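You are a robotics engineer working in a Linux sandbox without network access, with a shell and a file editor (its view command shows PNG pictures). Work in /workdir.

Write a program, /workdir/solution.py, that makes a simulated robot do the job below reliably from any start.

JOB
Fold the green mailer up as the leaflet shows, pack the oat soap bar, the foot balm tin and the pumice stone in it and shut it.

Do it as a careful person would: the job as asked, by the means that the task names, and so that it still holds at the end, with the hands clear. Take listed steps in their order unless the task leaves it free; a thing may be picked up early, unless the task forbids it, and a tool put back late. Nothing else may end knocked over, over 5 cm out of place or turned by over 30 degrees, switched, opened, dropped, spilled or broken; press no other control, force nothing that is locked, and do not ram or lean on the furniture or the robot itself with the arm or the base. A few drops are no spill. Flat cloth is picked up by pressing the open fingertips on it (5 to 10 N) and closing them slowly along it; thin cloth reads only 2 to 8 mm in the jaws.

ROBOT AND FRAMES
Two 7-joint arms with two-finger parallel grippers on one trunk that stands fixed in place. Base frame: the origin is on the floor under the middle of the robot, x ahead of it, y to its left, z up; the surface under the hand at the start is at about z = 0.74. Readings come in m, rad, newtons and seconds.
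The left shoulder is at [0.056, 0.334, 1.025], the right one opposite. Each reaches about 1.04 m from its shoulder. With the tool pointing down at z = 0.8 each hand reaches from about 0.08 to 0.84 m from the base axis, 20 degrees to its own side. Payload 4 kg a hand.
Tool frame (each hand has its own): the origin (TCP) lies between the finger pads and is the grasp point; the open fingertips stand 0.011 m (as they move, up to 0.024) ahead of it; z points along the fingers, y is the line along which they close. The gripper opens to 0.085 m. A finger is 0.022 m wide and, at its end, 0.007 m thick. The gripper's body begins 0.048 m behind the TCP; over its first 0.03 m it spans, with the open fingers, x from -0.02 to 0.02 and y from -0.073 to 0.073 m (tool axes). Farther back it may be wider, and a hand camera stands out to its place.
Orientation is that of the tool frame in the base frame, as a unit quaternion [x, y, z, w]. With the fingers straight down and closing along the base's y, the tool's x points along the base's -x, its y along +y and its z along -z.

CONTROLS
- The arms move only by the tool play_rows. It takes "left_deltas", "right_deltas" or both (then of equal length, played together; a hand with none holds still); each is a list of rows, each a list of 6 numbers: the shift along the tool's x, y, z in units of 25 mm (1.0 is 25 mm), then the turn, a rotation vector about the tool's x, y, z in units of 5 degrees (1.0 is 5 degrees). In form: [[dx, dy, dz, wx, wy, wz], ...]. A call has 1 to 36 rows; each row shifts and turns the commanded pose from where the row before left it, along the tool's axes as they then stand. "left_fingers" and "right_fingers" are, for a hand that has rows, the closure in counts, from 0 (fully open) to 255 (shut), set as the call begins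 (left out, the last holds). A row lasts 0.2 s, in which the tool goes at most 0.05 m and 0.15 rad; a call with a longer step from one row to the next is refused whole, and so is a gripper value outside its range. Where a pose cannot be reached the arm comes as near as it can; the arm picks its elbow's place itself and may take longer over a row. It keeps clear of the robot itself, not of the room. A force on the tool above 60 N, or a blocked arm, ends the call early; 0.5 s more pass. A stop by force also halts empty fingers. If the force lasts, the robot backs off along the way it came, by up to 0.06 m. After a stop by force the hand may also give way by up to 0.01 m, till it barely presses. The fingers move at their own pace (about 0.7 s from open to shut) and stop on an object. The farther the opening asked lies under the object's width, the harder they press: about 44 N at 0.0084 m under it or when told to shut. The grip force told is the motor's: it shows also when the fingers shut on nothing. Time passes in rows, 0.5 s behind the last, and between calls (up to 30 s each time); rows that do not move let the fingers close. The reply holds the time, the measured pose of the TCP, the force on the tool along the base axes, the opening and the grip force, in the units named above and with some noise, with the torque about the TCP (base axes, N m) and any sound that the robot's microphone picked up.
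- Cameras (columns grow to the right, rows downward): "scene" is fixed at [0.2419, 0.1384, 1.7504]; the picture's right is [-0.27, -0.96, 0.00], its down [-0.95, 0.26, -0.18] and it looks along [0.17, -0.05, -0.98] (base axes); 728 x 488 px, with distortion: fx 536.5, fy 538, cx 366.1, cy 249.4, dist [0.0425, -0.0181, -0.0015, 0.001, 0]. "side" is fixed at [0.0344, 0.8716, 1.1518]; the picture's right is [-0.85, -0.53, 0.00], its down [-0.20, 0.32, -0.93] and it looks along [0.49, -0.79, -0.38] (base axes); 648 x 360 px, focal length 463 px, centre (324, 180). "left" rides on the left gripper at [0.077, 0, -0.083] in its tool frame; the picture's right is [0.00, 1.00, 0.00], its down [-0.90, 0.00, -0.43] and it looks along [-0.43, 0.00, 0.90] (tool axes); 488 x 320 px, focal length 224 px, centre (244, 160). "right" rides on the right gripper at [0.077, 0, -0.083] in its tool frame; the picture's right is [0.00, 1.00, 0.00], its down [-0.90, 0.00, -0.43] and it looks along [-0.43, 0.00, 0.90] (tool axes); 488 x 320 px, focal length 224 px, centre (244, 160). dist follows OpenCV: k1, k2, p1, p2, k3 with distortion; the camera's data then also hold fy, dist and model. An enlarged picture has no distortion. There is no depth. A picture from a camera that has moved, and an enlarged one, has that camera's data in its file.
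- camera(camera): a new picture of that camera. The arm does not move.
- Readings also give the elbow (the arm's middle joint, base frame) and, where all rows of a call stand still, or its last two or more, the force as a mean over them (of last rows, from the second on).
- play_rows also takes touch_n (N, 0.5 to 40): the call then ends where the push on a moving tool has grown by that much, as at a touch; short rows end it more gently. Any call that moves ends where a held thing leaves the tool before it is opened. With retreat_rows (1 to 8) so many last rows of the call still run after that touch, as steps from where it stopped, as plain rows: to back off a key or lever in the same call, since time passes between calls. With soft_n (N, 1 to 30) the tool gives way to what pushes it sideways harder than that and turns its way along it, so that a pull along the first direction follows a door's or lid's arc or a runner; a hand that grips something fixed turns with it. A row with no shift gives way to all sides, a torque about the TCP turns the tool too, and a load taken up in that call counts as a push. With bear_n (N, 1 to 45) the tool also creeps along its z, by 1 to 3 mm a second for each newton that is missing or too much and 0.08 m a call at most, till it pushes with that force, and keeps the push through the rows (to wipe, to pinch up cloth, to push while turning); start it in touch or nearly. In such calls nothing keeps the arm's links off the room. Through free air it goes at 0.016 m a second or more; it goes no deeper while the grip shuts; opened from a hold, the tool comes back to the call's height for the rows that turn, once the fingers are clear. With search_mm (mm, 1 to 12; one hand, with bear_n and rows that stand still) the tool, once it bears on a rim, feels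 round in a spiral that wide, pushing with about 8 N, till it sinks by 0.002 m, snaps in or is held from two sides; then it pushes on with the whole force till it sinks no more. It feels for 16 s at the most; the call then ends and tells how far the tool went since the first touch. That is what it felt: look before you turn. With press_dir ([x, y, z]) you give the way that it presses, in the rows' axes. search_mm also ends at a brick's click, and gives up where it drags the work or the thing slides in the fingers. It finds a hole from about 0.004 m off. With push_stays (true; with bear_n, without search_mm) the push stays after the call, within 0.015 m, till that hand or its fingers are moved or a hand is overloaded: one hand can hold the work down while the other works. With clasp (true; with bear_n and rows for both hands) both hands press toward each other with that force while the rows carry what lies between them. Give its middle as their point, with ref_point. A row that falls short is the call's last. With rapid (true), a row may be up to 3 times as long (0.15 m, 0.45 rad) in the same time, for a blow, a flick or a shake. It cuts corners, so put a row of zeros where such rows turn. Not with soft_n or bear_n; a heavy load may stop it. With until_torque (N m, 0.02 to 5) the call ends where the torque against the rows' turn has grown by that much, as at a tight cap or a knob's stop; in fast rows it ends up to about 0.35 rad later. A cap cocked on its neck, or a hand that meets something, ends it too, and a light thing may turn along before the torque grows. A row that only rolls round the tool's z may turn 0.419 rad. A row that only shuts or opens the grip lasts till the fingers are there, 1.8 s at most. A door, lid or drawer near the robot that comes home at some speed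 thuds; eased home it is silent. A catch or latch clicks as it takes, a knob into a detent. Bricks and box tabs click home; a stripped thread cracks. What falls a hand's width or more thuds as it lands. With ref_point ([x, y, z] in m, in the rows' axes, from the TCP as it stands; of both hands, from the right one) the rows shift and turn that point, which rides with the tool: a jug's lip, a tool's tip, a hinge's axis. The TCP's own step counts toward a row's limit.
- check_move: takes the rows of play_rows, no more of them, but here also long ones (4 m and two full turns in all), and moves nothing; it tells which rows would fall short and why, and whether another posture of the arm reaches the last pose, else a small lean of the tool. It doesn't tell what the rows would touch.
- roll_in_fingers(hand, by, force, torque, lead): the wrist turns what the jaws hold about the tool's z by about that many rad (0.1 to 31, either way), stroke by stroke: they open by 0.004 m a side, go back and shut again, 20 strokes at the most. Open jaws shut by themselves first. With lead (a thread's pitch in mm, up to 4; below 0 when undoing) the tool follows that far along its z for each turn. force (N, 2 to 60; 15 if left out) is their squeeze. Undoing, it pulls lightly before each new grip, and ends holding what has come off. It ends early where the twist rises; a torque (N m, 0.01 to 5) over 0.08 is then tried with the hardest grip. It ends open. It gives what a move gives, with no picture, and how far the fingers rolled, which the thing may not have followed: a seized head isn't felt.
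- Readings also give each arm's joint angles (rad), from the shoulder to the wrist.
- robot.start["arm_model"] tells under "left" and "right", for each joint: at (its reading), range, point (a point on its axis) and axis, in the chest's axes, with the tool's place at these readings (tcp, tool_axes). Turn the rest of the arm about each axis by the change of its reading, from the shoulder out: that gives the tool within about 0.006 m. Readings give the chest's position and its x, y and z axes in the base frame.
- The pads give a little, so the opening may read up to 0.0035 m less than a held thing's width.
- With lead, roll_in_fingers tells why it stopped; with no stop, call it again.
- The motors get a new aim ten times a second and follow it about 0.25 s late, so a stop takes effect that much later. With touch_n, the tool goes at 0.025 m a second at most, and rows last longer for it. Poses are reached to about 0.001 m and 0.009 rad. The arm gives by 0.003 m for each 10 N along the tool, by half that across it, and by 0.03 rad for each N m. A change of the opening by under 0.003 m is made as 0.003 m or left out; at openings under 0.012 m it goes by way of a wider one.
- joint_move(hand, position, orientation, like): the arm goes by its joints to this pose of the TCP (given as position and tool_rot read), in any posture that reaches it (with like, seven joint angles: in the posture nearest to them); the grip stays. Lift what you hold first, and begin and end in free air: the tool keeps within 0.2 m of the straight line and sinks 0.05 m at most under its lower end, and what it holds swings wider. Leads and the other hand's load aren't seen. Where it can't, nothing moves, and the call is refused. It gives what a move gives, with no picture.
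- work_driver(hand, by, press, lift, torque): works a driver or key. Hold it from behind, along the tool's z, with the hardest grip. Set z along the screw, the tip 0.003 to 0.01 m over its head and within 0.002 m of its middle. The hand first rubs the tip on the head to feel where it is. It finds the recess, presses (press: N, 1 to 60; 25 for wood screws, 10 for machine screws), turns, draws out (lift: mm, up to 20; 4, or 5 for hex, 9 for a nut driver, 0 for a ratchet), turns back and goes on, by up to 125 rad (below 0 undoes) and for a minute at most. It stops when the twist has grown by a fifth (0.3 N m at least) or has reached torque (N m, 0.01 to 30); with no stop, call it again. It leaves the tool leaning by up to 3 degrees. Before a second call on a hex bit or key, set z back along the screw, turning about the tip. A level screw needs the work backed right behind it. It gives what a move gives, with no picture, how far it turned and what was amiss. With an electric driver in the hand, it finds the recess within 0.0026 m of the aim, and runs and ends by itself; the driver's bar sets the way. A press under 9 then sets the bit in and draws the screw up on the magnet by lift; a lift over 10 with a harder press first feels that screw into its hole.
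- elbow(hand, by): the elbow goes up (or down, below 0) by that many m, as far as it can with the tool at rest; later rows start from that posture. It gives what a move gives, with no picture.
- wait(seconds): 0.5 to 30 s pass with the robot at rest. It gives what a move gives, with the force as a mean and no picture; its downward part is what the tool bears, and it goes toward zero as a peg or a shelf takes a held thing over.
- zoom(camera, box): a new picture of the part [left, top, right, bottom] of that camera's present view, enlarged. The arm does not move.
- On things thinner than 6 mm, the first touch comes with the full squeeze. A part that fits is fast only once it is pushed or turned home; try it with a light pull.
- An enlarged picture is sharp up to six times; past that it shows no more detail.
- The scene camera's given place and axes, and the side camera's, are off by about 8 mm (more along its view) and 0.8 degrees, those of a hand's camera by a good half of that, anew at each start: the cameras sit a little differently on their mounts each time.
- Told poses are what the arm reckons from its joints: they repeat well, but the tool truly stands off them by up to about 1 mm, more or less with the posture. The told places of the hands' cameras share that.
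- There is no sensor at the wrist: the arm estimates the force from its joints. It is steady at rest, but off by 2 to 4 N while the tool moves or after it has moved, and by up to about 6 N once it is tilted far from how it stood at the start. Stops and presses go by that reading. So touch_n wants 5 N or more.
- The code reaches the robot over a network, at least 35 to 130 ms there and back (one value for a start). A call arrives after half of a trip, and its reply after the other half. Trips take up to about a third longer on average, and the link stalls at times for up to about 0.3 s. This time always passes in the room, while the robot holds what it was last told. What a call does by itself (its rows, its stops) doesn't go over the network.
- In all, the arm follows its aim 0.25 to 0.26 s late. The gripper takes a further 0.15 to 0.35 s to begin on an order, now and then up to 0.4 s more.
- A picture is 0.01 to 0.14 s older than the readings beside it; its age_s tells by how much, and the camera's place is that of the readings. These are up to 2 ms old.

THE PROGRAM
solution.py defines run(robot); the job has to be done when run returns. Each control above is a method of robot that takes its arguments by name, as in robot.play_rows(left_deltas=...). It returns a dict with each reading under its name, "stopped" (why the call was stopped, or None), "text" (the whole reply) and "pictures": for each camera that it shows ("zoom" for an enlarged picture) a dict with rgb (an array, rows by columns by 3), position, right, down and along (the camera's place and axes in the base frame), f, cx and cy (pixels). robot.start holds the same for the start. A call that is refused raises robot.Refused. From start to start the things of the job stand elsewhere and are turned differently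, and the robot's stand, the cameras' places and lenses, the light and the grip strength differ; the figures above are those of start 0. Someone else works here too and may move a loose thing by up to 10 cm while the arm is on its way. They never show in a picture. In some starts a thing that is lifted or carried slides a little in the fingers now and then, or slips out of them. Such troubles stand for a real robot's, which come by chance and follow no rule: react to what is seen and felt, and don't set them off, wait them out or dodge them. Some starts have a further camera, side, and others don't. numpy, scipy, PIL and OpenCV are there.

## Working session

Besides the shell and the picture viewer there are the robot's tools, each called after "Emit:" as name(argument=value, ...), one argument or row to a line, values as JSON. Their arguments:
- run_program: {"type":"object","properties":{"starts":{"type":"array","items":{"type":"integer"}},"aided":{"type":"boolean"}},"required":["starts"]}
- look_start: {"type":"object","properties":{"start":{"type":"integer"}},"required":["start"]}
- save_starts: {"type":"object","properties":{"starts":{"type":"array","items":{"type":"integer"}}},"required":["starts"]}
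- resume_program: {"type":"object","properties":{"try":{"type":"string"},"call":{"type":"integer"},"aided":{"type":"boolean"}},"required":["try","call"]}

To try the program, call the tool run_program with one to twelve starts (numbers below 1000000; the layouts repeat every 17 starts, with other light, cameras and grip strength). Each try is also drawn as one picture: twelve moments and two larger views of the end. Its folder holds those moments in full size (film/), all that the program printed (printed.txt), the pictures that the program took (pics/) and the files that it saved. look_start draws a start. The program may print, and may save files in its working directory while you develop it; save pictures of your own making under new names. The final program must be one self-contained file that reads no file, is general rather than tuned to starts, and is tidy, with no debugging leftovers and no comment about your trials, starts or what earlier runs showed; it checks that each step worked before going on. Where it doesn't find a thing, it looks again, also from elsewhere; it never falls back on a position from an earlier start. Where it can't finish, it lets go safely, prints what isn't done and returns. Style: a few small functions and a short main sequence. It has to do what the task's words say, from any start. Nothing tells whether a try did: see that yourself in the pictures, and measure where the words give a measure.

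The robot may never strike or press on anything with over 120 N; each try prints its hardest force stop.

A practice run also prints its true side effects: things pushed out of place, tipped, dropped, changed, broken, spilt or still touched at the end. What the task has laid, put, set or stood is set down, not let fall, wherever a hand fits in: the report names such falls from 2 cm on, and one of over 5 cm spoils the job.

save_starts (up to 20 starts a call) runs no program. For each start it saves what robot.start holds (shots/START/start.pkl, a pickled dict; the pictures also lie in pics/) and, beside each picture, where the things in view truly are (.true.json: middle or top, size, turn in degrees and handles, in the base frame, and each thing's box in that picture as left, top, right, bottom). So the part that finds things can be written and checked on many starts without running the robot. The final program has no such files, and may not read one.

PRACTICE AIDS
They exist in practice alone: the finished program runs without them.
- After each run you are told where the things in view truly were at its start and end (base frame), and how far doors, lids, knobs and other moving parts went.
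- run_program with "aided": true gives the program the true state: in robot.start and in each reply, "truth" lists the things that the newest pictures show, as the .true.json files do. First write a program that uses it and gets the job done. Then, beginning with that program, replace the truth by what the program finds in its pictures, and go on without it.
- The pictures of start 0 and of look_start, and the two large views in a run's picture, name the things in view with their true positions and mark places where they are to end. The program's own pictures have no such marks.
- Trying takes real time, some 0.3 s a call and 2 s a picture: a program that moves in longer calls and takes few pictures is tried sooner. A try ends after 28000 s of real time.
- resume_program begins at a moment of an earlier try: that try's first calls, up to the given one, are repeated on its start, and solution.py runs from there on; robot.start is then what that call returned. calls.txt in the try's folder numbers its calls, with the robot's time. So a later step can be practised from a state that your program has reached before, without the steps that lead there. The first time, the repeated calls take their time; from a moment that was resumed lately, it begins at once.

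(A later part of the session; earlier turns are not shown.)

```bash
cd /workdir && cat src/d_fold.py
```

```text
# ---------------------------------------------------------------- finding the blank and laying it square

def above(rig, x, y, z, spin):
    """A hand that points straight down, given in the base frame."""
    return rig.local(np.array([x, y, z], float), aim(spin))


def survey(rig):
    """Finds the blank, the tray and the leaflet, and calibrates both hand cameras on the blank."""
    rig.posture(LEFT, above(rig, 430, 330, 1060, 0))
    rig.posture(RIGHT, above(rig, 430, -130, 1060, 0))
    cameras = {(side, i): 5 if i < 3 else 0.5 for side in HAND for i in range(6)}
    for shift in 0, 60, -40:
        views = []
        for spin, left, right in (0, 330, -130), (90, 190, -90):
            rig.move({LEFT: [above(rig, 440 + shift, left, 1045, spin)], RIGHT: [above(rig, 440 + shift, right, 1045, -spin)]},
                     {LEFT: 85, RIGHT: 85})
            views += rig.views()
        rig.state.update(find_blank(views[2:], rig.state))
        x, y, _ = rig.world(np.array([0, 40, 0]), DOWN)[0].clip((380, 100, 0), (480, 230, 0))
        for spin, ahead in (90, 0), (-20, 30):
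            rig.move({side: [above(rig, x + ahead, y - 130 * side, 930, -spin * side)] for side in HAND})
            views += rig.views()
        state, share = fit(views, rig.state, {'x': 30, 'y': 30, 'yaw': 8, **cameras}, (24, 24, 12, 12, 6, 6, 4, 4, 3, 3))
        table = Table(views[:4], state)
        if share > 0.9 and table.tray is not None:
            rig.state, rig.table = state, table
            return
    raise Failed('the flat blank or the tray is not found')


def footprint(angles):
    """Box-frame points along those edges of the mailer that lie near the table."""
    corners = np.vstack([points for points, _ in slabs(defaultdict(float, {**angles, 'x': 0, 'y': 0, 'yaw': 0}))])
    rim = (corners[RIM_FROM] + RIM_SHARE * (corners[RIM_TO] - corners[RIM_FROM]))[::2]
    return rim[rim[:, 2] < TABLE + 30, :2]


def work_places(table):
    """Where to raise the lid and where to fold the rest, with room for the fingers at the edges."""
    x, y = np.meshgrid(np.arange(table.edge + 60, max(410, table.edge + 61), 5), np.arange(215, 400, 5))
    later = np.maximum(table.edge + 145, 445 + 0.4 * (y - 215))
    room = np.minimum(table.room(np.vstack([footprint({}), [(-50, 303), (0, 303)]]), x, y, -90),
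                      table.room(np.vstack([footprint({'back': 45}), [(255, -20), (255, 20)]]), later, y, -90))
    best = (2 * y - x + 50 * (5 - room).clip(0)).argmin()
    return (x.flat[best], y.flat[best]), (later.flat[best], y.flat[best])


def next_place(table, state, goal):
    """The next x, y and yaw on the blank's way to the goal, clear of the tray and the leaflet."""
    outline, steps = footprint(state), np.arange(-150, 151, 10)
    turn = np.clip(-90 - state['yaw'], -26, 26)
    x, y = np.meshgrid(goal[0] + steps, goal[1] + steps)
    cost = np.hypot(x - goal[0], y - goal[1]) + 5 * (table.edge + 25 + 125 * abs(cos(state['yaw'] + turn)) - x).clip(0)
    room = table.room(outline, state['x'], state['y'], state['yaw'])
    for t in 0.25, 0.5, 0.75, 1:
        there = table.room(outline, state['x'] + t * (x - state['x']), state['y'] + t * (y - state['y']), state['yaw'] + t * turn)
        cost += 10 * (min(room + 15 * t, 10 + abs(turn) / 3) - there).clip(0)
    return x.flat[cost.argmin()], y.flat[cost.argmin()], state['yaw'] + turn


def slide(rig, goal):
    """Both hands press on the side walls and slide and turn the blank until its lid points away from the robot."""
    def pressing(side, z, x=None, y=None, yaw=None):
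        origin, B = box_frame(rig.state if x is None else {'x': x, 'y': y, 'yaw': yaw})
        R = aim(-30) if side == RIGHT else aim(30)
        lean = rot('z', -90) @ (rot('x', 12) @ rot('y', 18) if side == RIGHT else rot('y', -8)) @ rot('z', 90)
        return rig.local(*pose(origin + B @ (125 * side, 0, z), lean @ R))

    for _ in range(12):
        rig.arrive({side: [rig.shifted(side, 0, 0, 20), pressing(side, 80)] for side in HAND}, {LEFT: 0, RIGHT: 0})
        start = np.array([rig.state[k] for k in ('x', 'y', 'yaw')])
        if np.linalg.norm(start[:2] - goal) < 8 and abs(start[2] + 90) < 3:
            return
        end = np.array(next_place(rig.table, rig.state, goal))
        way = (end - start) * (1, 1, 1.35)
        count = int(max(abs(way[2]) / 4, np.linalg.norm(way[:2]) / 12)) + 1
        rig.move({side: [pressing(side, 12)] for side in HAND})
        rig.move({side: [pressing(side, -4, *start + way * i / count) for i in range(count + 1)] for side in HAND}, step=12)
        rig.state.update(zip(('x', 'y', 'yaw'), end))
    raise Failed('the blank does not come square')


def square_up(rig):
    slide(rig, work_places(rig.table)[0])


# ---------------------------------------------------------------- folding the box

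class Crease:
    """Poses of a hand that lifts the panels beyond one crease of the floor with its outer finger."""

    def __init__(self, turn, offset, length, along, gap, side=0):
        self.turn, self.offset, self.length, self.along, self.gap = rot('z', turn), offset, length, along, gap
        self.flip, self.rolls = side or 1, -side or 1

    def at(self, u, z, lean, roll=0, yaw=0, point=None):
        """u outward from the crease and z up, the wrist leaning outward; by default for the outer pad's corner."""
        point = np.array(point or (9 * self.rolls, -self.gap / 2, reach(self.gap))) * (self.flip, self.flip, 1)
        R = rot('z', yaw * self.rolls) @ aim(0 if self.flip > 0 else 180, lean, roll * self.rolls)
        return pose(self.turn @ (self.along, -self.offset - u, z), self.turn @ R, point)

    def under(self, angle, inset=12, lean=42, roll=15, yaw=0):
        """The pad's corner so far under the free edge of the panels, raised to that angle."""
        radius = self.length - inset
        return self.at(radius * cos(angle), radius * sin(angle) - 1, lean, roll, yaw)

    def beside(self, z):
        return self.at(self.length + 14, z, 42, 15)

    def prop(self):
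        return self.at(self.length - 17, 9, 42, 15)


def corner_on(R, normal):
    """The point of the shut fingertips that meets a face with this outward normal."""
    x, y, _ = np.clip(-4 * R.T @ normal, -1, 1)
    return TIP + (11 * x, 7 * y, 0)


def holding(side, x, y, front, out):
    """The way of a hand that comes from its own side to hold the floor down, and its pose as it presses."""
    R = aim(90 - 150 * side, front, side * out)
    return [pose((x, y, 12), R, TIP + (0, 0, 60)), pose((x, y, 12), R)], pose((x, y, out / 7 - 7), R)


def raise_back(rig):
    """A pad lifts the lid's far edge by friction, rolls its corner under it and swings it well past upright."""
    crease, R = Crease(180, 54, 214.5, 25, 50), aim(0, 33, 20)
    beside = lambda z: crease.at(224.5, z, 4, 0, -5)
    for side in HAND:
        rig.posture(side, pose((150 * side, 0, 200), aim(90 - 90 * side)))
    for inset in 4, 6, 8, 5:
        rig.arrive({LEFT: [beside(70)], RIGHT: [rig.shifted(RIGHT, 0, 0, 15), pose((20, -42, 60), R)]}, {LEFT: 50}, 55)
        rig.move({LEFT: [beside(10)], RIGHT: [pose((20, -42, 12), R)]})
        rig.move({LEFT: [beside(-1.5)], RIGHT: [pose((20, -42, -3), R)]}, step=5)
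        rig.look(dict.fromkeys(rig.springy, 0))
        scoop = [crease.under(a, inset, 4, roll, -5) for a, roll in ((0, 0), (0, 0), (2, 0), (4, 10), (7, 24))]
        rig.go(LEFT, scoop + [crease.under(11, 3, 14, 24, 2), crease.under(16, 2, 21, 24, 2)], step=6, turn=5)
        up = [crease.under(a, 3.4 - a / 11, 18 + a / 5, 24, 2) for a in range(24, 55, 6)]
        up += [crease.under(*k) for k in ((60, 0, 30, 22, 2), (66, 7, 30, 15), (72, 15, 28, 8), (78, 21, 24, 0))]
        over = [crease.under(a, 23, 25 - 0.3 * (a - 68), 0) for a in (*range(84, 133, 8), *range(124, 63, -6))]
        rig.go(LEFT, up + over + [crease.under(64, -30, 25, 0)], step=27)
        rig.go(LEFT, [pose((-30, 150, 275), aim(180))])
        rig.look({'back': 55, 'lid': 6, 'tuck': 2})
        if rig.state['back'] > 40:
            return rig.settle({'lid': 0.85 * rig.state['lid'], 'tuck': 1})
    raise Failed('the back wall does not rise')


def raise_front(rig):
    """The left hand tips the blank back by its lid, so that the right can get a finger under the front wall."""
    def tipping(angle, R=aim(90, 12, -10)):
        back, lid = rot('x', rig.state['back'] - angle), rot('x', rig.state['back'] + rig.state['lid'] - angle)
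        return pose((-20, 54.1, 1.5) + back @ (0, 58, 0) + lid @ (0, 82, 1.5), R, corner_on(R, lid[:, 2]))

    crease = Crease(0, 54, 58, 28, 66)
    way, press = holding(LEFT, -5, 15, 10, 35)
    for _ in range(3):
        slide(rig, work_places(rig.table)[1])
        rig.arrive({LEFT: [pose((-60, 40, 150), aim(100, 10, -10)), tipping(-14)], RIGHT: [crease.beside(70)]}, {RIGHT: 66})
        rig.move({LEFT: [tipping(-3)], RIGHT: [crease.beside(9)]})
        rig.go(LEFT, [tipping(4), tipping(11)], step=6)
        rig.go(RIGHT, [crease.prop()], step=12)
        rig.go(LEFT, [tipping(4), tipping(-3)], step=6)
        rig.go(LEFT, [tipping(-14), pose((-50, 20, 110), aim(170, 10, -15)), way[0], pose((-5, 15, 20), press[1])])
        rig.go(LEFT, [press], step=5)
        swing = [crease.under(a) for a in (30, 42, 55, 68, *range(80, 131, 10), *range(120, 49, -10))]
        rig.go(RIGHT, swing + [crease.under(45, -25)], step=12)
        rig.look({'front': 60})
        if rig.state['front'] > 45:
            return
        rig.move({LEFT: way[::-1], RIGHT: [rig.shifted(RIGHT, 30, 0, 40)]})
    raise Failed('the front wall does not rise')


def fold_ears(rig, side, leave):
    """One hand holds the floor while the other sweeps the two ears of its side inwards."""
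    def tip(end, x, y, z, out, front=0):
        return pose((side * x, end * y, z), aim(90 - 90 * side, front * (end > 0), side * out))

    way, press = holding(LEFT, -65, 5, 15, 28) if side == RIGHT else holding(RIGHT, 48, -8, 2, 22)
    rig.move({side: leave[side] + [tip(-1, 150, 102, 40, 38)], -side: leave[-side] + way}, {LEFT: 0, RIGHT: 0})
    rig.set_elbow(-side)
    rig.go(-side, [press], step=6)
    rig.look()
    for end, ear in (-1, 'front ear'), (1, 'back ear'):
        rig.set_elbow(side)
        at, back = (lambda *k: tip(end, *k)), end > 0
        rig.go(side, [at(160, -20, 80, 30), at(170, 70, 45, 38), at(150, 102, 30, 38)] * back + [at(116, 100, 16, 38)])
        rig.go(side, [at(116, 80, 16, 36), at(114, 60, 18, 32, 8), at(108, 42, 22, 20 + 8 * back, 22), at(92, 30, 24, 10, 24),
                      at(74, 31, 23, 0, 22), at(57, 43 + 4 * back, 22 - 3 * back, 0, 12)], step=10)
        rig.go(side, [at(74, 31, 26, 0, 18), at(92, 24, 30, 10, 20), at(110, 5, 40, 15, 15), at(130, 0, 70, 25, 10)], step=12)
        rig.look({(ear, side): 78})
        if rig.state[ear, side] < 50:
            raise Failed(f'the {HAND[side]} {ear} is not folded in')


def fold_right_ears(rig):
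    fold_ears(rig, RIGHT, {RIGHT: [rig.shifted(RIGHT, 30, -10, 10)], LEFT: [rig.shifted(LEFT, 0, 0, 15)]})


def fold_left_ears(rig):
    fold_ears(rig, LEFT, {LEFT: [rig.shifted(LEFT, -30, -10, 50), pose((-160, -40, 90), aim(200, 10, -35))],
                          RIGHT: [pose((110, -5, 110), aim(-30, 10, 22))]})


def at_right_ears(x, back, gap):
    return pose((x, 11, 14), aim(90, 35), (0, 0, reach(gap) + back))


def stand_walls(rig):
    """The left hand draws the front and back walls upright by their ears; the right pinches its ears together."""
    def jaws(x, y, z, front, gap):
        return pose((x, y, z), aim(180, front, -14), (0, 0, reach(gap)))

    aside = [rig.shifted(RIGHT, 15, -5, 75), pose((125, -45, 110), aim(20, 20, 20)), pose((120, -70, 110), aim(90, 30, 10))]
    rig.arrive({LEFT: [jaws(-105, 12, 110, -7, 85), jaws(-92, 12, 80, -7, 85)], RIGHT: aside}, {LEFT: 85, RIGHT: 0})
    rig.go(LEFT, [jaws(-92, 12, 63.5, -7, 85), jaws(-91, -5, 62, -7, 85), jaws(-91, -5, 57, 0, 85)], step=6, turn=4)
    for x, y, z, front, gap in (-90, 0, 54, 4, 62), (-89, 6, 50, 9, 44), (-88, 6, 45, 13, 26), (-87, 7, 39.5, 15, 14):
        rig.go(LEFT, [jaws(x, y, z, front, gap)], gap, still=1)
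    rig.look({'front': 89, 'back': 88, **{(ear, s): 86 for ear in ('front ear', 'back ear') for s in HAND}})
    if min(rig.state['front'], rig.state['back']) < 78:
        raise Failed('the front and back walls do not stand upright')
    rig.go(RIGHT, [at_right_ears(88, 75, 28), at_right_ears(88, 50, 28)], 28)
    rig.go(RIGHT, [at_right_ears(88, 0, 28)], step=12)
    rig.go(RIGHT, [at_right_ears(85, 0, 3)], 0, still=3)


def lift_side(rig, side, leave):
    """The hand that holds the box tips it, so that the other can get under the side wall and bend it up."""
    crease, tip = Crease(90 * side, 88.3, 120.2, 0, 66, side), rot('y', -7 * side)
    for attempt in range(3):
        rig.arrive({side: leave * (attempt == 0) + [crease.beside(70)]}, {side: 66}, 85 - 10 * side)
        p, R = level = rig.local(*rig.goal[-side])
        pivot = np.array([-90 * side, 0, 0])
        rig.move({side: [crease.beside(9)], -side: [(pivot + tip @ (p - pivot), tip @ R)]}, step=20, turn=2.5)
        rig.go(side, [crease.prop()], step=12)
        rig.go(-side, [level], turn=2.5)
        swing = [crease.under(a, 14) for a in (*range(14, 65, 10), *range(54, 23, -10))]
        rig.go(side, swing + [crease.under(20, -25), crease.under(30, -50)], step=20)
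        rig.look({('outer', side): 28, ('top', side): 2, ('inner', side): 2})
        if rig.state['outer', side] + rig.state['top', side] / 2 > 15:
            return
    raise Failed(f'the {HAND[side]} wall does not rise')


def roll_side(rig, side):
    """Pushes the side wall upright, rolls its inner half over the ears and pinches it until the tabs click."""
    crease = Crease(90 * side, 88.3, 120.2, -5 * side, 0, side)

    def pad(u, z, lean, gap):
        return crease.at(u, z, lean, 15, point=(0, gap / 2, reach(gap)))

    rig.go(side, [pad(150, 60, 48, 0), pad(135, 22, 48, 0)], 0)
    upright = [pad(93 * cos(a), 93 * sin(a), 48 - (a - 20) / 3.5, 0) for a in (20, 32, 44, 56, 66)]
    rig.go(side, [pad(104, 20, 48, 0)] + upright, step=15)
    rig.go(side, [pad(12, 99, 30, 54)], 54, still=1)
    rig.go(side, [pad(*k, 54) for k in ((-11, 104, 27), (-37, 91, 20), (-50, 67, 10), (-51, 48, 4), (-48, 33, 0))], step=10)
    rig.go(side, [pad(-37.5, 23, 0, 41)], 41, still=1)
    rig.go(side, [pad(-24.5, 15, 0, 27)], 27, still=1)
    heard = rig.clicks
    for z in 13, 11, 15, 11, 16, 12:
        for u, gap in (-14.5, 17), (-8.5, 11), (-7.5, 8):
            rig.go(side, [pad(u, z, 0, gap)], gap, still=1)
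        if rig.gap(side) < 11.5 and (rig.clicks > heard or z < 13):
            break
    else:
        raise Failed(f'the {HAND[side]} inner wall does not close')
    rig.settle({('outer', side): 90, ('top', side): 81, ('inner', side): 99, ('front ear', side): 90, ('back ear', side): 90})


def roll_left_wall(rig):
    lift_side(rig, LEFT, [rig.shifted(LEFT, -12, -12, 50)])
    roll_side(rig, LEFT)


def roll_right_wall(rig):
    rig.go(RIGHT, gap=24, still=2)
    rig.go(RIGHT, [at_right_ears(87, 0, 24), at_right_ears(88, 75, 24)], step=25)
    lift_side(rig, RIGHT, [pose((150, -40, 90), aim(60, 20, 15))])
    roll_side(rig, RIGHT)
    rig.settle({'front': 89, 'back': 90})


def finish_box(rig):
    """Both hands slide the box to where the right one can pack it, then press the wall tops flat."""
    grips = {side: rig.shifted(side, 0, 0, 4) for side in HAND}
    rig.move({side: [grips[side]] for side in HAND}, step=4)
    rig.state.update(y=max(210, rig.state['y'] - 110), yaw=-90)
    rig.move({side: [grips[side]] for side in HAND}, step=12, turn=2)
    rig.move({}, {LEFT: 22, RIGHT: 22}, still=2)
    rig.move({side: [rig.shifted(side, 0, -20, 75)] for side in HAND})
    rig.look()
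    for force in 23, 38:
        for side in RIGHT, LEFT:
            press_top(rig, side, force)
        if rig.clicks >= 4:
            return
    raise Failed('the four tabs of the side walls do not click')


def over_wall(side, z):
    return pose((84 * side, 0, z), aim(90, 15))


def press_top(rig, side, force):
    rig.go(side, [over_wall(side, 80), over_wall(side, 66)], 0)
    for z in 54, 51, 48, 45:
        rig.go(side, [over_wall(side, z)], step=3, still=2)
        if rig.reply[HAND[side] + '_force'][2] > force:
            break
    rig.go(side, [over_wall(side, 100)])
    rig.settle({('top', side): 88, ('inner', side): 92})
```

```bash
cd /workdir && cat src/e_pack.py
```

```text
# ---------------------------------------------------------------- packing

def at_lid(side, x, height, depth, point, tilt=20, yaw=0, angle=0):
    """A hand that comes from its side: a point of it at x, so high up the lid and so deep in front of it."""
    lid = rot('x', angle)
    R = lid @ rot('z', side * yaw) @ aim(90 - 90 * side, 0, side * (90 - tilt))
    return pose((0, 54.1, 59.4) + lid @ (side * x, -depth, height), R, point)


def hold_lid(rig):
    """The left hand takes the box by its lid and bends that upright, while the right one holds the box down."""
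    lean = rig.state['lid']
    grip = lambda x, angle: at_lid(LEFT, x, 67, 0, TIP, angle=angle)
    for _ in range(3):
        rig.arrive({LEFT: [pose((-170, -20, 110), aim(120, 15, -20)), grip(150, lean)]}, {LEFT: 50})
        rig.move({LEFT: [grip(61, lean)], RIGHT: [over_wall(RIGHT, 68)]})
        rig.move({RIGHT: [over_wall(RIGHT, 61)]}, {LEFT: 0}, step=4, still=3)
        if rig.gap(LEFT) > 1.2:
            rig.go(LEFT, [grip(61, angle) for angle in (0, -0.8 * lean, -1.6 * lean, -1.6 * lean, -0.8 * lean, 0)])
            return rig.settle({'lid': 0})
        rig.move({LEFT: [grip(150, lean)], RIGHT: [over_wall(RIGHT, 100)]})
    raise Failed('the lid is not in the fingers')


def floor_under(rig, place):
    """How high over the table a thing lies there, on the tray or beside it."""
    return 4 * (rig.table.to_tray[tuple(cells(place))] == 0)


def holds(rig, thing):
    return -3.5 < rig.gap(RIGHT) - thing.width < 1.4 and rig.reply['right_gripper_force'] > 5


def lower(rig, way):
    """Lowers the right hand gently; False if it meets something on the way."""
    return rig.go(RIGHT, way, step=15, touch_n=10) or rig.go(RIGHT, way[-1:], step=15, touch_n=10)


def drag(rig, start, end):
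    """The shut fingertips press on a thing that lies where it cannot be gripped and slide it along."""
    R = aim(90, 10, 12)
    at = lambda z: pose((*start, z), R, corner_on(R, (0, 0, 1)))
    rig.go(RIGHT, [at(100)], 0, still=1)
    if not rig.go(RIGHT, [at(14)], step=15, touch_n=8):
        rig.go(RIGHT, [rig.shifted(RIGHT, 0, 0, -3), rig.shifted(RIGHT, *np.subtract(end, start), -3)], step=6, still=1)
    rig.go(RIGHT, [rig.shifted(RIGHT, 0, 0, 70)], step=20)


def locate(rig, thing, last):
    """Looks for a thing where it was last seen, then from other places and farther afield."""
    box = np.array([rig.state['x'], rig.state['y']])
    for around, z, spin in ((last, 930, -90), (last, 980, -20), (last, 940, -150), ((last + box) / 2, 1000, -90),
                            (box - (40, 0), 1000, 0), (last, 1050, -60)):
        x, y = around[:2] + rot('z', spin)[:2, 0] * 25
        rig.go(RIGHT, [rig.shifted(RIGHT, 0, 0, 20), above(rig, x, y, z, spin)], 85)
        rig.set_elbow(RIGHT)
        found = find_thing(thing, rig.views([RIGHT]), rig.state, around, 240, 4)
        if found is not None:
            return found
    raise Failed(f'the {thing.name} is not found')


def make_room(rig, thing, place, blocked):
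    """Slides a bar out of the lane beside the box, or a thing that blocked the fingers away from the tray's rim.
    Returns its new place."""
    at, tray = (rig.local(np.r_[p[:2], TABLE], DOWN)[0][:2] for p in (place, rig.table.tray))
    if thing.side and 88 < at[0] < 155 and abs(at[1]) < 85:
        drag(rig, at, (118, -98))
    elif blocked:
        inward = (tray - at) / max(np.linalg.norm(tray - at), 15)
        drag(rig, at, at + inward * (15 if floor_under(rig, place) else -20))
    else:
        return place
    return locate(rig, thing, place[:2])


def pick(rig, thing, last):
    """Grips a thing across its width and lifts it; returns the place it is taken from."""
    def grip(up, back=0):
        R = rot('z', (place[2] + 160) % 180 - 250) @ aim(90, 14) if thing.side else aim(-90)
        z = TABLE + floor_under(rig, place) + thing.height - thing.grip + up
        return rig.local(*pose((*place[:2], z), R, (back, 0, reach(thing.width))))

    place, blocked = locate(rig, thing, last), False
    for _ in range(8):
        before = place = make_room(rig, thing, place, blocked)
        rig.go(RIGHT, [grip(85, 40)], 85)
        seen = find_thing(thing, rig.views([RIGHT]), rig.state, before, 150, floor_under(rig, before))
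        place, blocked = locate(rig, thing, before[:2]) if seen is None else seen, False
        if np.linalg.norm(place[:2] - before[:2]) > 15:
            continue
        rig.go(RIGHT, [grip(85), grip(40)], thing.width + 18, still=1)
        blocked = not lower(rig, [grip(0)])
        if not blocked:
            rig.go(RIGHT, gap=thing.width - 5, still=4)
            blocked = rig.gap(RIGHT) > thing.width + 1.4
        if holds(rig, thing):
            rig.go(RIGHT, [grip(35)], step=20)
            if holds(rig, thing):
                return place[:2]
        rig.go(RIGHT, gap=thing.width + 18, still=2)
        rig.go(RIGHT, [grip(60)])
    raise Failed(f'the {thing.name} cannot be picked up')


def over_floor(thing, up, dx=0, dy=0):
    """The pose that holds a thing so far from where it is set down: as near to its wall as the fingers allow."""
    x, y, R = (thing.side * (44 - thing.width / 2), 3, aim(90, 14)) if thing.side else (0, -14, aim(0))
    return pose((x + dx, y + dy, 3 + thing.height - thing.grip + up), R, (0, 0, reach(thing.width)))


def carry(rig, thing):
    aside = 170 - 22 * thing.side
    rig.go(RIGHT, [over_floor(thing, 40, aside + 25, -15), over_floor(thing, 80, aside - 15, -10)])
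    if holds(rig, thing):
        rig.go(RIGHT, [over_floor(thing, 80, 0, -5 * abs(thing.side))])


def take_up(rig, thing, place):
    """Slides a thing that has fallen into the box to where the fingers fit beside it, and grips it again."""
    dx, gap = -8 * thing.side, thing.width + (14 if thing.side else 5)
    p, R = over_floor(thing, 0, dx)
    room = (p + R[:, 2] * reach(thing.width))[:2]
    if np.linalg.norm(place - room) > 3:
        drag(rig, place, room)
    rig.go(RIGHT, [over_floor(thing, 80, dx, -5)], gap, still=1)
    lower(rig, [over_floor(thing, 50, dx), over_floor(thing, 1, dx)])
    rig.go(RIGHT, gap=thing.width - 5, still=4)
    if holds(rig, thing):
        rig.go(RIGHT, [over_floor(thing, 12, dx), over_floor(thing, 12)], step=8)
    else:
        rig.go(RIGHT, gap=gap, still=2)


def set_down(rig, thing):
    """Lowers a thing to the floor and pushes it, if it is a bar, to just short of its wall. False if it was lost."""
    lower(rig, [over_floor(thing, 45)] * int(rig.goal[RIGHT][0][2] > TABLE + 90) + [over_floor(thing, 0.5)])
    held = holds(rig, thing)
    rig.go(RIGHT, gap=thing.width + 4, still=3)
    rig.go(RIGHT, [rig.shifted(RIGHT, 0, -4, 30 if thing.side else 80)], step=15)
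    if held and thing.side:
        pusher = lambda x, z: pose((thing.side * x, 3, z), aim(90, 14))
        rig.go(RIGHT, [pusher(29 - thing.width, 34)], 0, still=2)
        rig.go(RIGHT, [pusher(29 - thing.width, 10), pusher(14.5 - thing.side / 2, 10)], step=12, still=2)
        rig.go(RIGHT, [pusher(8, 10), pusher(8, 60)], step=20)
    return held


def look_in(rig):
    rig.go(RIGHT, [rig.shifted(RIGHT, 0, -5, max(0, TABLE + 120 - rig.goal[RIGHT][0][2]))])
    rig.go(RIGHT, [pose((-30, 10, 125), aim(90, 0, 18))], 0)
    return contents(rig.views([RIGHT])[0], rig.state)


def stow(rig, thing, before):
    """Brings a thing to its place in the box, also after it has slipped. Takes and returns the box's contents."""
    last, place = rig.table.tray, None
    for attempt in range(7):
        if place is None:
            rig.go(RIGHT, [pose((180, -20, 150), aim(90, 0, 18))])
            last = (pick(rig, thing, last) + (rig.state['x'], rig.state['y'] - 120)) / 2
            carry(rig, thing)
        else:
            take_up(rig, thing, place)
        placed = holds(rig, thing) and set_down(rig, thing)
        after = look_in(rig)
        place = newcomer(before, after)
        if place is not None and (attempt > 3 or placed and abs(place[0] - 50 * thing.side) < 9):
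            return after
    raise Failed(f'the {thing.name} does not get into the box')


def pack(rig):
    """The two bars go to the side walls, leaving room for the lid's wings; the tin goes between them."""
    inside = look_in(rig)
    for thing in THINGS:
        inside = stow(rig, thing, inside)


# ---------------------------------------------------------------- shutting the lid

WEDGE = {RIGHT: (65, 16), LEFT: (57, 14)}
SLANT = aim(90, 18, 30)


def at_wing(side, x, depth, gap, height=84, angle=0):
    """The front finger's pad at x and so deep in front of the lid, the other finger behind the lid."""
    return at_lid(side, x, height, depth, (11, -side * gap / 2, reach(gap)), 12, 6, angle)


def wedge(side, angle=0):
    """The jaws hold the lid and its folded wing between them."""
    x, gap = WEDGE[side]
    return at_wing(side, x, gap - 1.8, gap, angle=angle)


def at_tuck(rig, side, x):
    """A hand that comes from its side, the tuck flap's plane between its fingers and their tips at x."""
    lid, flap = rot('x', rig.state['lid']), rot('x', rig.state['lid'] + rig.state['tuck'] - 6)
    return pose((side * x, 54.1, 59.4) + 104.8 * lid[:, 2] + (18 + x / 5) * flap[:, 2], flap @ aim(90 - 90 * side, 0, 78 * side))


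def on_tuck(lid, angle, radius, off=0, R=SLANT, x=-55):
    """The shut fingertips on the tuck flap's outside, so far from its crease, for those angles of lid and flap."""
    along, normal = rot('x', lid + angle)[:, 2], rot('x', lid + angle)[:, 1]
    crease = np.array([x, 54.1, 59.4]) + 104.8 * rot('x', lid)[:, 2]
    return pose(crease + radius * along + (1.5 + off) * normal, R, corner_on(R, normal))


def on_lid(angle, off=0):
    lid = rot('x', angle)
    return pose((-10, 54.1, 59.4) + lid @ (0, 1.5 + off, 92), SLANT, corner_on(SLANT, (0, 0, 1)))


def bend_tuck(rig):
    R = aim(0, 10, 15)
    flap = lambda angle, off=0: on_tuck(0, angle, 38, off, R, 0)
    rig.go(RIGHT, [rig.shifted(RIGHT, 0, -10, 90), pose((0, 30, 250), R), pose((0, 80, 245), R), flap(0, 20)], 0)
    rig.go(RIGHT, [flap(angle) for angle in range(0, 121, 15)], step=12)
    rig.go(RIGHT, [flap(90), flap(65), flap(58, 10), pose((60, 0, 240), R)], step=20)
    rig.go(RIGHT, [pose((170, 30, 200), aim(0, 0, 50))])
    rig.set_elbow(RIGHT, 70)
    rig.look({'lid': 0, 'tuck': 58})
    if rig.state['tuck'] < 35:
        raise Failed('the tuck flap is not bent')


def hold_tuck(rig, side):
    for _ in range(3):
        rig.go(side, [at_tuck(rig, side, 100), at_tuck(rig, side, 15)], step=25)
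        rig.go(side, gap=0, still=4)
        if rig.gap(side) > 1.2:
            return
        rig.go(side, [at_tuck(rig, side, 130)])
        rig.arrive({side: [at_tuck(rig, side, 130)]}, {side: 32}, 96 + 20 * side)
    raise Failed('the tuck flap is not in the fingers')


def fold_wing(rig, side):
    """One finger sweeps a wing round its crease, and the jaws squeeze it against the lid."""
    for radius in 33, 38, 38:
        rig.go(side, [at_wing(side, 150, -24, 36)], 36)
        rig.set_elbow(side, 96 + 20 * side)
        rig.go(side, [at_wing(side, 112, -18, 36, 78)])
        sweep = [at_wing(side, 78.7 + radius * cos(a), radius * sin(a) - 8, 36, 78) for a in (0, 20, 40, 60, 80)]
        rig.go(side, sweep + [at_wing(side, 76, 26, 36, 80), at_wing(side, WEDGE[side][0], 21, 36)], step=9)
        rig.go(side, [wedge(side)], WEDGE[side][1], still=3)
        rig.go(side, [at_wing(side, 72, 20, 26)], 26, still=1)
        rig.go(side, [at_wing(side, 120, 20, 26)], step=15)
        rig.go(side, [at_tuck(rig, side, 120)], 32)
        rig.look({('wing', side): 65})
        if rig.state['wing', side] > 20:
            return rig.settle({('wing', side): 65})
        rig.go(side, [at_wing(side, 150, 20, 26)])
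    raise Failed(f'the {HAND[side]} wing is not folded')


def fold_wings(rig):
    """Each wing is folded while the other hand holds the tuck flap; then both hands wedge their wing to the lid."""
    rig.go(LEFT, gap=32, still=2)
    rig.go(LEFT, [at_lid(LEFT, 150, 65, 0, TIP), at_tuck(rig, LEFT, 120)])
    rig.look()
    for side in RIGHT, LEFT:
        hold_tuck(rig, -side)
        fold_wing(rig, side)
        rig.go(-side, gap=26, still=2)
        rig.go(-side, [at_tuck(rig, -side, 130)])
    rig.move({side: [at_wing(side, 120, 19, 26)] for side in HAND}, {LEFT: 26})
    for side in HAND:
        rig.set_elbow(side, 96 + 20 * side)
    rig.look()
    rig.move({side: [at_wing(side, 95, 19, 26)] for side in HAND})
    rig.move({side: [at_wing(side, WEDGE[side][0] + 3, 19, 26)] for side in HAND}, step=8)
    rig.move({side: [wedge(side)] for side in HAND}, {side: WEDGE[side][1] for side in HAND}, still=3)


def tuck_in(rig):
    """The lid is lowered until the wings are inside the walls, then on with the flap pushed behind the front wall."""
    rig.move({side: [wedge(side, angle) for angle in range(5, 51, 5)] for side in HAND})
    rig.go(RIGHT, [at_wing(RIGHT, 68, 17, 24, angle=50)], 24, still=1)
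    rig.go(RIGHT, [at_wing(RIGHT, x, 17, 24, angle=50) for x in (84, 100, 140)], step=14)
    rig.go(RIGHT, [pose((135, -55, 170), SLANT)], 0)
    angles = 54, 58, 62, 65, 68
    for push in 124, 130, 136:
        rig.go(RIGHT, [pose((40, -50, 195), SLANT)])
        rig.set_elbow(RIGHT, 70)
        rig.state.update({'lid': 46, 'tuck': 50, ('wing', RIGHT): 88})
        rig.look()
        rig.go(RIGHT, [on_tuck(50, 45, 38, 25)])
        rig.go(RIGHT, [on_tuck(50, *k) for k in ((55, 38), (70, 37), (85, 35), (100, 32), (push, 28))], step=10)
        rig.move({LEFT: [wedge(LEFT, a) for a in angles], RIGHT: [on_tuck(a, push, 26) for a in angles]})
        held_up = measured(rig.reply, LEFT)[0][2] - rig.goal[LEFT][0][2]
        rig.go(RIGHT, [on_tuck(68, 105, 26, 12), on_tuck(68, 105, -20, 12), pose((30, -40, 150), SLANT)], step=15)
        rig.state['lid'] = 65
        rig.look({'tuck': 104})
        if held_up < 3 and rig.state['tuck'] > 82:
            return
        rig.go(LEFT, [wedge(LEFT, a) for a in (62, 56, 50)])
    raise Failed('the tuck flap does not go in')


def shut_lid(rig):
    """The right hand takes the lid over from the left one and presses it home."""
    rig.go(RIGHT, [on_lid(68, 15), on_lid(68)], step=15)
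    rig.go(LEFT, [at_wing(LEFT, 60, 13, 24, angle=68)], 24, still=1)
    rig.go(LEFT, [at_wing(LEFT, x, 13, 24, angle=68) for x in (84, 100, 140)], step=14)
    rig.settle({('wing', LEFT): 89, ('wing', RIGHT): 89})
    for last in 93, 95, 97:
        rig.go(RIGHT, [on_lid(angle) for angle in (72, 76, 80, 84, 88, last)], step=8, still=1, touch_n=18)
        rig.go(RIGHT, [on_lid(90, 20)], step=10)
        rig.move({LEFT: [at_wing(LEFT, 200, 13, 24, angle=68)], RIGHT: [pose((30, -60, 150), aim(90, 10, 10))]})
        rig.state.update(lid=75, tuck=98)
        rig.look({'lid': 90, 'tuck': 90})
        if rig.state['lid'] > 85 and rig.state['tuck'] > 80:
            return
    raise Failed('the lid does not stay shut with its flap inside')


STEPS = (survey, square_up, raise_back, raise_front, fold_right_ears, fold_left_ears, stand_walls, roll_left_wall,
         roll_right_wall, finish_box, hold_lid, pack, bend_tuck, fold_wings, tuck_in, shut_lid)


def run(robot):
    rig, undone = Rig(robot), list(STEPS)
    try:
        while undone:
            undone[0](rig)
            undone.pop(0)
        print('The mailer is folded, packed and shut.')
    except (Failed, robot.Refused) as problem:
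        print(f'Stopped: {problem}. Not done:', ', '.join(step.__name__.replace('_', ' ') for step in undone))
    try:
        rig.let_go()
    except (Failed, robot.Refused) as problem:
        print(f'The hands are not clear: {problem}')
```

```bash
cd /workdir && ls; ls runs 2>/dev/null | tail -20; cat dev/probe.py; cat dev/mk.py; cat dev/lq.sh
```

```text
dev
pics
runs
shots
solution.py
src
start0
049_start114
049_start115
049_start116
049_start117
049_start118
050_start115
051_start119
051_start120
051_start121
051_start122
051_start123
051_start124
051_start125
051_start126
051_start127
051_start128
052_start121
053_start121
054_start121
055_start121
import numpy as np
def run(robot):
    r = robot.start
    print({k: np.round(v, 4).tolist() for k, v in r.items() if k.endswith(('position', 'gap', 'gripper_force')) and 'chest' not in k})
    print([(t['name'].replace('green mailer ', ''), round(t['now'])) for t in r['truth'] if 'now' in t])
"""mk.py final | dev [END] | resume RUNDIR BEGIN [END] | exp RUNDIR CALL FILE [BEGIN END]"""
import sys,glob,pickle,base64,zlib,numpy as np
from scipy.spatial.transform import Rotation as Rot
src=''.join(open(f).read() for f in sorted(glob.glob('/workdir/src/*.py'))); a=sys.argv[1:]
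if a[0]!='final':
    first,res,begin,end,extra=0,None,'survey','shut_lid',''
    if a[0]=='dev' and len(a)>1: end=a[1]
    if a[0] in('resume','exp'):
        d=glob.glob(f'/workdir/runs/{a[1]}*')[0]; D=pickle.load(open(d+'/dump.pkl','rb')); M=D['marks']
        if a[0]=='resume': begin=a[2]; m=M.get(begin) or M['end']; end=a[3] if len(a)>3 else end
        else:
            n=int(a[2]); m=dict(max((m for m in M.values() if m['n']<=n),key=lambda m:m['n']))
            if 'snaps' in D: m.update(D['snaps'][n])
            else:
                G=m['goal']=dict(m['goal'])
                for c,name,k,r,_ in D['calls']:
                    for s,h in (-1,'left'),(1,'right'):
                        if m['n']<c<=n:
                            if name=='joint_move' and k['hand']==h: G[s]=(np.array(k['position'])*1000,Rot.from_quat(k['orientation']).as_matrix())
                            for x in k.get(h+'_deltas',[]): x=np.array(x); p,R=G[s]; G[s]=(p+R@x[:3]*25,R@Rot.from_rotvec(np.radians(x[3:]*5)).as_matrix())
                for l in D['looks']:
                    if m['n']<l[0]<=n: m['state']=l[4]; m['springy']=l[1][1]|set(l[2] or ())
            m['n']=n; extra='\n'+open(a[3]).read(); begin='experiment'
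            extra+=f'\nSTEPS=(experiment,)+STEPS[[s.__name__ for s in STEPS].index({a[4] if len(a)>4 else "survey"!r}):]\n'; end=a[5] if len(a)>5 else 'experiment'
        first=m['n']; res=base64.b64encode(zlib.compress(pickle.dumps(m))).decode(); print(d.split('/')[-1],'call',first)
    src+=open('/workdir/dev/layer.py').read()+extra+f'\nFIRST,RESUME,BEGIN,END={first},{res!r},{begin!r},{end!r}\n'
open('/workdir/solution.py','w').write(src); compile(src,'solution.py','exec')
#!/bin/bash
# lq.sh RUN FROM TO: terse log between two patterns
sed -n "/$2/,/${3:-^ZZZ}/p" /workdir/runs/$1/log.txt | grep -v ELBOW | sed -E 's/ [a-z_]+:([0-9]+) / /; s/^\[([0-9]+)\] [0-9]+s/\1/; s/ \| box/ |/; s/ (L|R)(fe|be|i|o|t)=[0-9]+//g; s/ (back|front)=(8[89]|9[01])//g' | cut -c1-${W:-150}
```

```bash
cd /workdir && ls runs/051_start122; sed -n 200,216p runs/051_start122/calls.txt | cut -c1-400; cat runs/051_start122/printed.txt; cat dev/layer.py
```

```text
calls.txt
film
film.png
pics
printed.txt
solution.py
200 284.1 s camera
201 285.4 s play_rows
202 287.0 s play_rows
203 288.8 s play_rows
204 289.6 s play_rows
205 290.8 s play_rows
206 290.9 s camera
207 293.3 s play_rows
208 297.2 s play_rows
209 298.4 s play_rows
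210 299.4 s play_rows
211 301.0 s play_rows
212 302.4 s play_rows
213 303.5 s play_rows
214 304.5 s play_rows
Stopped: a pose is out of reach. Not done: pack, bend tuck, fold wings, tuck in, shut lid
The hands are not clear: a pose is out of reach


# ================= dev layer (not part of the final program)
import pickle, base64, zlib, sys, time, traceback
np.set_printoptions(precision=1, suppress=True, linewidth=200)
NAMES = {'front wall': 'front', 'back wall': 'back', 'lid': 'lid', 'tuck flap': 'tuck'}
for _s, _h in HAND.items():
    NAMES.update({f'{_h} {a}': (b, _s) for a, b in (('front ear', 'front ear'), ('back ear', 'back ear'), ('outer wall', 'outer'), ('wall top', 'top'), ('inner wall', 'inner'), ('lid wing', 'wing'))})
def short(k): return k if isinstance(k, str) else 'LR'[k[1] > 0] + {'front ear': 'fe', 'back ear': 'be', 'outer': 'o', 'top': 't', 'inner': 'i', 'wing': 'w'}[k[0]]
class Spy:
    def __init__(s, robot):
        s.robot, s.start, s.Refused = robot, robot.start, robot.Refused
        s.n, s.out, s.looks, s.marks, s.pics, s.T, s.fresh, s.calls = FIRST, [], [], {}, [], {}, {}, []
        s.snaps = {}; s.rig = None; s.note(robot.start)
    def snap(s): s.snaps[s.n] = dict(goal=dict(s.rig.goal), state=dict(s.rig.state), springy=set(s.rig.springy))
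    def note(s, r):
        s.fresh = {t['name'].replace('green mailer ', ''): t for t in r.get('truth') or []}; s.T.update(s.fresh)
    def angles(s): return ' '.join(f"{short(NAMES[n])}={t['now']:.0f}" for n, t in sorted(s.fresh.items()) if n in NAMES and abs(t['now']) > .9)
    def box(s):
        t = s.fresh.get('green mailer')
        return f"box {t['centre'][0]*1000:.0f},{t['centre'][1]*1000:.0f},{t['yaw']:.0f}" + (f" TILT{t['tilt']}" if t['tilt'] > 1 else '') if t else ''
    def __getattr__(s, name):
        def call(**k):
            s.snap(); s.n += 1; r = getattr(s.robot, name)(**k); s.note(r)
            f = sys._getframe(1)
            while f.f_code.co_name in ('call', 'play', 'move', 'go', 'arrive', 'posture', '<listcomp>', 'views', 'look', '_look', 'set_elbow'): f = f.f_back
            where = f'{f.f_code.co_name}:{f.f_lineno}'
            if name == 'camera':
                p = r['pictures'][k['camera']]
                s.pics.append((s.n, k['camera'], {**p, 'rgb': cv2.imencode('.png', p['rgb'])[1].tobytes()}, {q: v for q, v in s.rig.reply.items() if q.startswith(('left_', 'right_'))}, dict(s.T), where, dict(s.rig.state)))
            else:
                o = f"[{s.n}] {r['t']:.0f}s {where}" + ' ELBOW' * (name == 'elbow')
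                for side, h in HAND.items():
                    if h + '_deltas' in k or k.get('hand') == h:
                        p, R = s.rig.local(*measured(r, side)); g = r[h + '_finger_gap'] * 1000
                        o += f" |{h[0]} {(p + R[:, 2] * reach(min(g, 85))).round().astype(int).tolist()} F{(box_frame(s.rig.state)[1].T @ r[h + '_force']).round().astype(int).tolist()} g{g:.0f}/{r[h + '_gripper_force']:.0f}"
                s.out.append(o.replace(', ', ',') + ' | ' + s.box() + ' ' + s.angles())
                s.calls.append((s.n, name, k, {q: v for q, v in r.items() if q.startswith(('left_', 'right_'))}, r.get('truth')))
                for l in r['text'].split('\n'):
                    if not l.startswith(('t:', 'left_', 'right_', 'chest', 'left joints allow', 'right joints allow', 'stops so far')): s.out.append('    > ' + l[:220])
            return r
        return call
_look, _fit, _find = Rig.look, fit, find_thing
SHARE = [0]
def fit(*a, **k):
    st, q = _fit(*a, **k); st['share'] = q; return st, q
def look(self, expected=None, sides=HAND):
    spy = self.robot; before = dict(self.state), set(self.springy); t0 = time.process_time()
    try: return _look(self, expected)
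    finally:
        t = spy.T.get('green mailer'); st = self.state
        spy.looks.append((spy.n, before, expected, list(sides), dict(st)))
        e = ''
        if t:
            d = rot('z', -st['yaw'])[:2, :2] @ (np.array([st['x'], st['y']]) - np.array(t['centre'][:2]) * 1000)
            e = f"err {d[0]:.1f},{d[1]:.1f},{st['yaw'] - t['yaw']:.1f} "
        truth = {NAMES[n]: v['now'] for n, v in spy.T.items() if n in NAMES}
        spy.out.append(f"   LOOK[{spy.n}] {e}q{st['share']:.2f} {time.process_time() - t0:.1f}s " + ' '.join(sorted(f"{short(k)}={st[k]:.0f}/{truth.get(k, -1):.0f}" for k in self.springy)))
Rig.look = look
_new = newcomer
def newcomer(before, after):
    f = _new(before, after); b = SPY.T.get('green mailer'); o = ''
    for th in THINGS:
        t = SPY.T.get(th.name)
        if t and b:
            c = rot('z', -b['yaw']) @ (1000 * np.array(t['centre']) - (1000 * b['centre'][0], 1000 * b['centre'][1], 740))
            if abs(c[0]) < 220: o += f" {th.name[:4]}{c.round().astype(int).tolist()}y{(t['yaw'] - b['yaw']) % 180:.0f}t{t['tilt']}"
    SPY.out.append(f"   NEW[{SPY.n}] {f}{o}"); return f
def find_thing(thing, views, state, around, radius, floor):
    name = thing.name; f = _find(thing, views, state, around, radius, floor); t = SPY.T.get(name)
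    SPY.out.append(f"   FIND[{SPY.n}] {name} {f} " + (f"true {np.array(t['centre']) * 1000} {t['yaw']} tilt{t['tilt']}" if t else '')); return f
def run(robot):
    global SPY
    spy = SPY = Spy(robot); rig = spy.rig = Rig(spy); names = [s.__name__ for s in STEPS]
    if RESUME:
        m = pickle.loads(zlib.decompress(base64.b64decode(RESUME)))
        rig.goal, rig.state, rig.springy = m['goal'], defaultdict(float, m['state']), m['springy']
        rig.clicks = 4
        if m['table']: rig.table = Table.__new__(Table); rig.table.__dict__.update(m['table'])
    result = 'DONE'
    try:
        for step in STEPS[names.index(BEGIN):names.index(END) + 1]:
            spy.marks[step.__name__] = dict(n=spy.n, goal=dict(rig.goal), state=dict(rig.state), springy=set(rig.springy), table=rig.table and dict(rig.table.__dict__))
            spy.out.append('== ' + step.__name__); step(rig)
        if END == 'shut_lid': rig.let_go()
        spy.marks['end'] = dict(n=spy.n, goal=dict(rig.goal), state=dict(rig.state), springy=set(rig.springy), table=rig.table and dict(rig.table.__dict__))
    except (Failed, robot.Refused) as problem: result = f'FAILED in {step.__name__} at call {spy.n}: {problem}'
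    except Exception: result = 'CRASH ' + traceback.format_exc()[-700:]
    print(result); spy.out.append(result)
    if 'dry' not in robot.start:
        spy.snap(); open('log.txt', 'w').write('\n'.join(spy.out) + '\n')
        pickle.dump(dict(looks=spy.looks, marks=spy.marks, pics=spy.pics, calls=spy.calls, snaps=spy.snaps), open('dump.pkl', 'wb'))
```

```bash
cd /workdir && cat > dev/probe2.py <<'E'
import numpy as np
def run(robot):
    r = robot.start
    print(r['text'][:1500])
E
cp dev/probe2.py solution.py
```

```text
(no output)
```

Emit:
resume_program(
  try="051_start122",
  call=208,
  aided=true,
)

```text
start 122: the program ran to its end; ended at 297 s after 0 calls; force stops 0; side effects: gift mailer lid is still touched; gift mailer left dust is still touched; picture: runs/056_start122/film.png
truly, at the start (base frame, m): green mailer middle [0.559, 0.158, 0.741], turned -29.0 degrees; oat soap bar middle [0.543, -0.148, 0.755], turned -120.0 degrees; green mailer inside top [0.561, 0.161, 0.743], turned -29.0 degrees; foot balm tin middle [0.61, -0.187, 0.754], turned -120.0 degrees; pumice stone middle [0.678, -0.226, 0.755], turned -120.0 degrees; green mailer left outer wall middle [0.456, 0.215, 0.741], turned to -0.0 degrees (shut 90.0, open 0.0); green mailer front wall middle [0.519, 0.085, 0.741], turned to 0.0 degrees (shut 90.0, open 0.0); green mailer left front ear middle [0.425, 0.139, 0.741], turned to -0.0 degrees (shut 90.0, open 0.0); green mailer left wall top middle [0.428, 0.23, 0.741], turned to -0.0 degrees (shut 90.0, open 0.0); green mailer back wall middle [0.6, 0.231, 0.741], turned to -0.0 degrees (shut 90.0, open 0.0); green mailer left back ear middle [0.504, 0.282, 0.741], turned to 0.0 degrees (shut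 90.0, open 0.0); green mailer left inner wall middle [0.4, 0.246, 0.741], turned to 0.0 degrees (shut 90.0, open 0.0); green mailer right outer wall middle [0.662, 0.101, 0.741], turned to -0.0 degrees (shut 90.0, open 0.0); green mailer left lid wing middle [0.553, 0.35, 0.741], turned to 0.0 degrees (shut 90.0, open 0.0); green mailer lid middle [0.639, 0.302, 0.741], turned to -0.0 degrees (shut 90.0, open 0.0); green mailer right front ear middle [0.615, 0.034, 0.741], turned to -0.0 degrees (shut 90.0, open 0.0)
truly, at the end (base frame, m): green mailer middle [0.516, 0.21, 0.742], turned -90.0 degrees; oat soap bar middle [0.543, -0.148, 0.755], turned -120.0 degrees; green mailer inside top [0.52, 0.21, 0.743], turned -90.0 degrees; foot balm tin middle [0.61, -0.187, 0.754], turned -120.0 degrees; pumice stone middle [0.678, -0.226, 0.755], turned -120.0 degrees; green mailer left lid wing middle [0.571, 0.308, 0.853], turned to 0.1 degrees (shut 90.0, open 0.0); green mailer lid middle [0.571, 0.21, 0.852], turned to 0.3 degrees (shut 90.0, open 0.0); green mailer left wall top middle [0.516, 0.295, 0.8], turned to 89.6 degrees (shut 90.0, open 0.0); green mailer tuck flap middle [0.571, 0.21, 0.93], turned to 1.3 degrees (shut 90.0, open 0.0); green mailer left back ear middle [0.547, 0.295, 0.77], turned to 89.5 degrees (shut 90.0, open 0.0); green mailer left inner wall middle [0.516, 0.292, 0.771], turned to 89.7 degrees (shut 90.0, open 0.0); green mailer left outer wall middle [0.516, 0.299, 0.771], turned to 89.5 degrees (shut 90.0, open 0.0); green mailer back wall middle [0.57, 0.21, 0.771], turned to 89.5 degrees (shut 90.0, open 0.0); green mailer left front ear middle [0.485, 0.295, 0.77], turned to 89.5 degrees (shut 90.0, open 0.0); green mailer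 front wall middle [0.462, 0.21, 0.77], turned to 89.5 degrees (shut 90.0, open 0.0); green mailer right lid wing middle [0.571, 0.112, 0.853], turned to 0.0 degrees (shut 90.0, open 0.0)
truly, parts that move: green mailer left outer wall turns from 90 (shut) to 0 (open) degrees: -0 at the start, -0 to 90.4 on the way, 89.5 at the end; green mailer front wall turns from 90 (shut) to 0 (open) degrees: 0 at the start, 0 to 92 on the way, 89.5 at the end; green mailer left front ear turns from 90 (shut) to 0 (open) degrees: -0 at the start, -0 to 162 on the way, 89.5 at the end; green mailer left wall top turns from 90 (shut) to 0 (open) degrees: -0 at the start, -0 to 99.2 on the way, 89.6 at the end; green mailer back wall turns from 90 (shut) to 0 (open) degrees: -0 at the start, -0 to 90.3 on the way, 89.5 at the end; green mailer left back ear turns from 90 (shut) to 0 (open) degrees: 0 at the start, 0 to 163.6 on the way, 89.5 at the end; green mailer left inner wall turns from 90 (shut) to 0 (open) degrees: 0 at the start, 0 to 99.1 on the way, 89.7 at the end; green mailer right outer wall turns from 90 (shut) to 0 (open) degrees: -0 at the start, -0 to 90.4 on the way, 89.5 at the end
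t: 297.2
left_position: [0.5707, 0.2936, 0.8747]
left_tool_rot: [0.58, -0.578, 0.404, 0.407]
left_force: [1.9, -0.5, -2.5]
left_wrist_torque: [-0.65, 0.56, -0.37]
left_finger_gap: 0.0028
left_gripper_force: 27.9
left_joint angles: [-0.991, 1.529, -1.316, 1.347, 0.183, 1.178, 1.688]
left_elbow: [0.2821, 0.687, 1.0481]
right_position: [0.4989, 0.2816, 0.9339]
right_tool_rot: [0.281, 0.954, 0.099, -0.029]
right_force: [0.3, 1.5, -0.1]
right_wrist_torque: [-0.28, 0.11, 0.13]
right_finger_gap: 0.0851
right_gripper_force: 0.0
right_joint angles: [0.857, 1.279, -1.271, 0.117, 1.124, 1.653, 1.576]
right_elbow: [0.3298, -0.033, 1.1508]
right hand out of reach, approached as far as the arm can: row 8 (row 8: joint 4 at its end (1 is at the shoulder); short by 0.032 m and 0.07 rad)
right joints allow a turn about the tool's z of: [4.538, -1.396]
chest position: [0.0001, 0.0001, 1.0248]
chest axes: [[1.0, 0.0, 0.0], [0.0, 1.0, 0.0], [0.0, 0.0, 1.0]]
```

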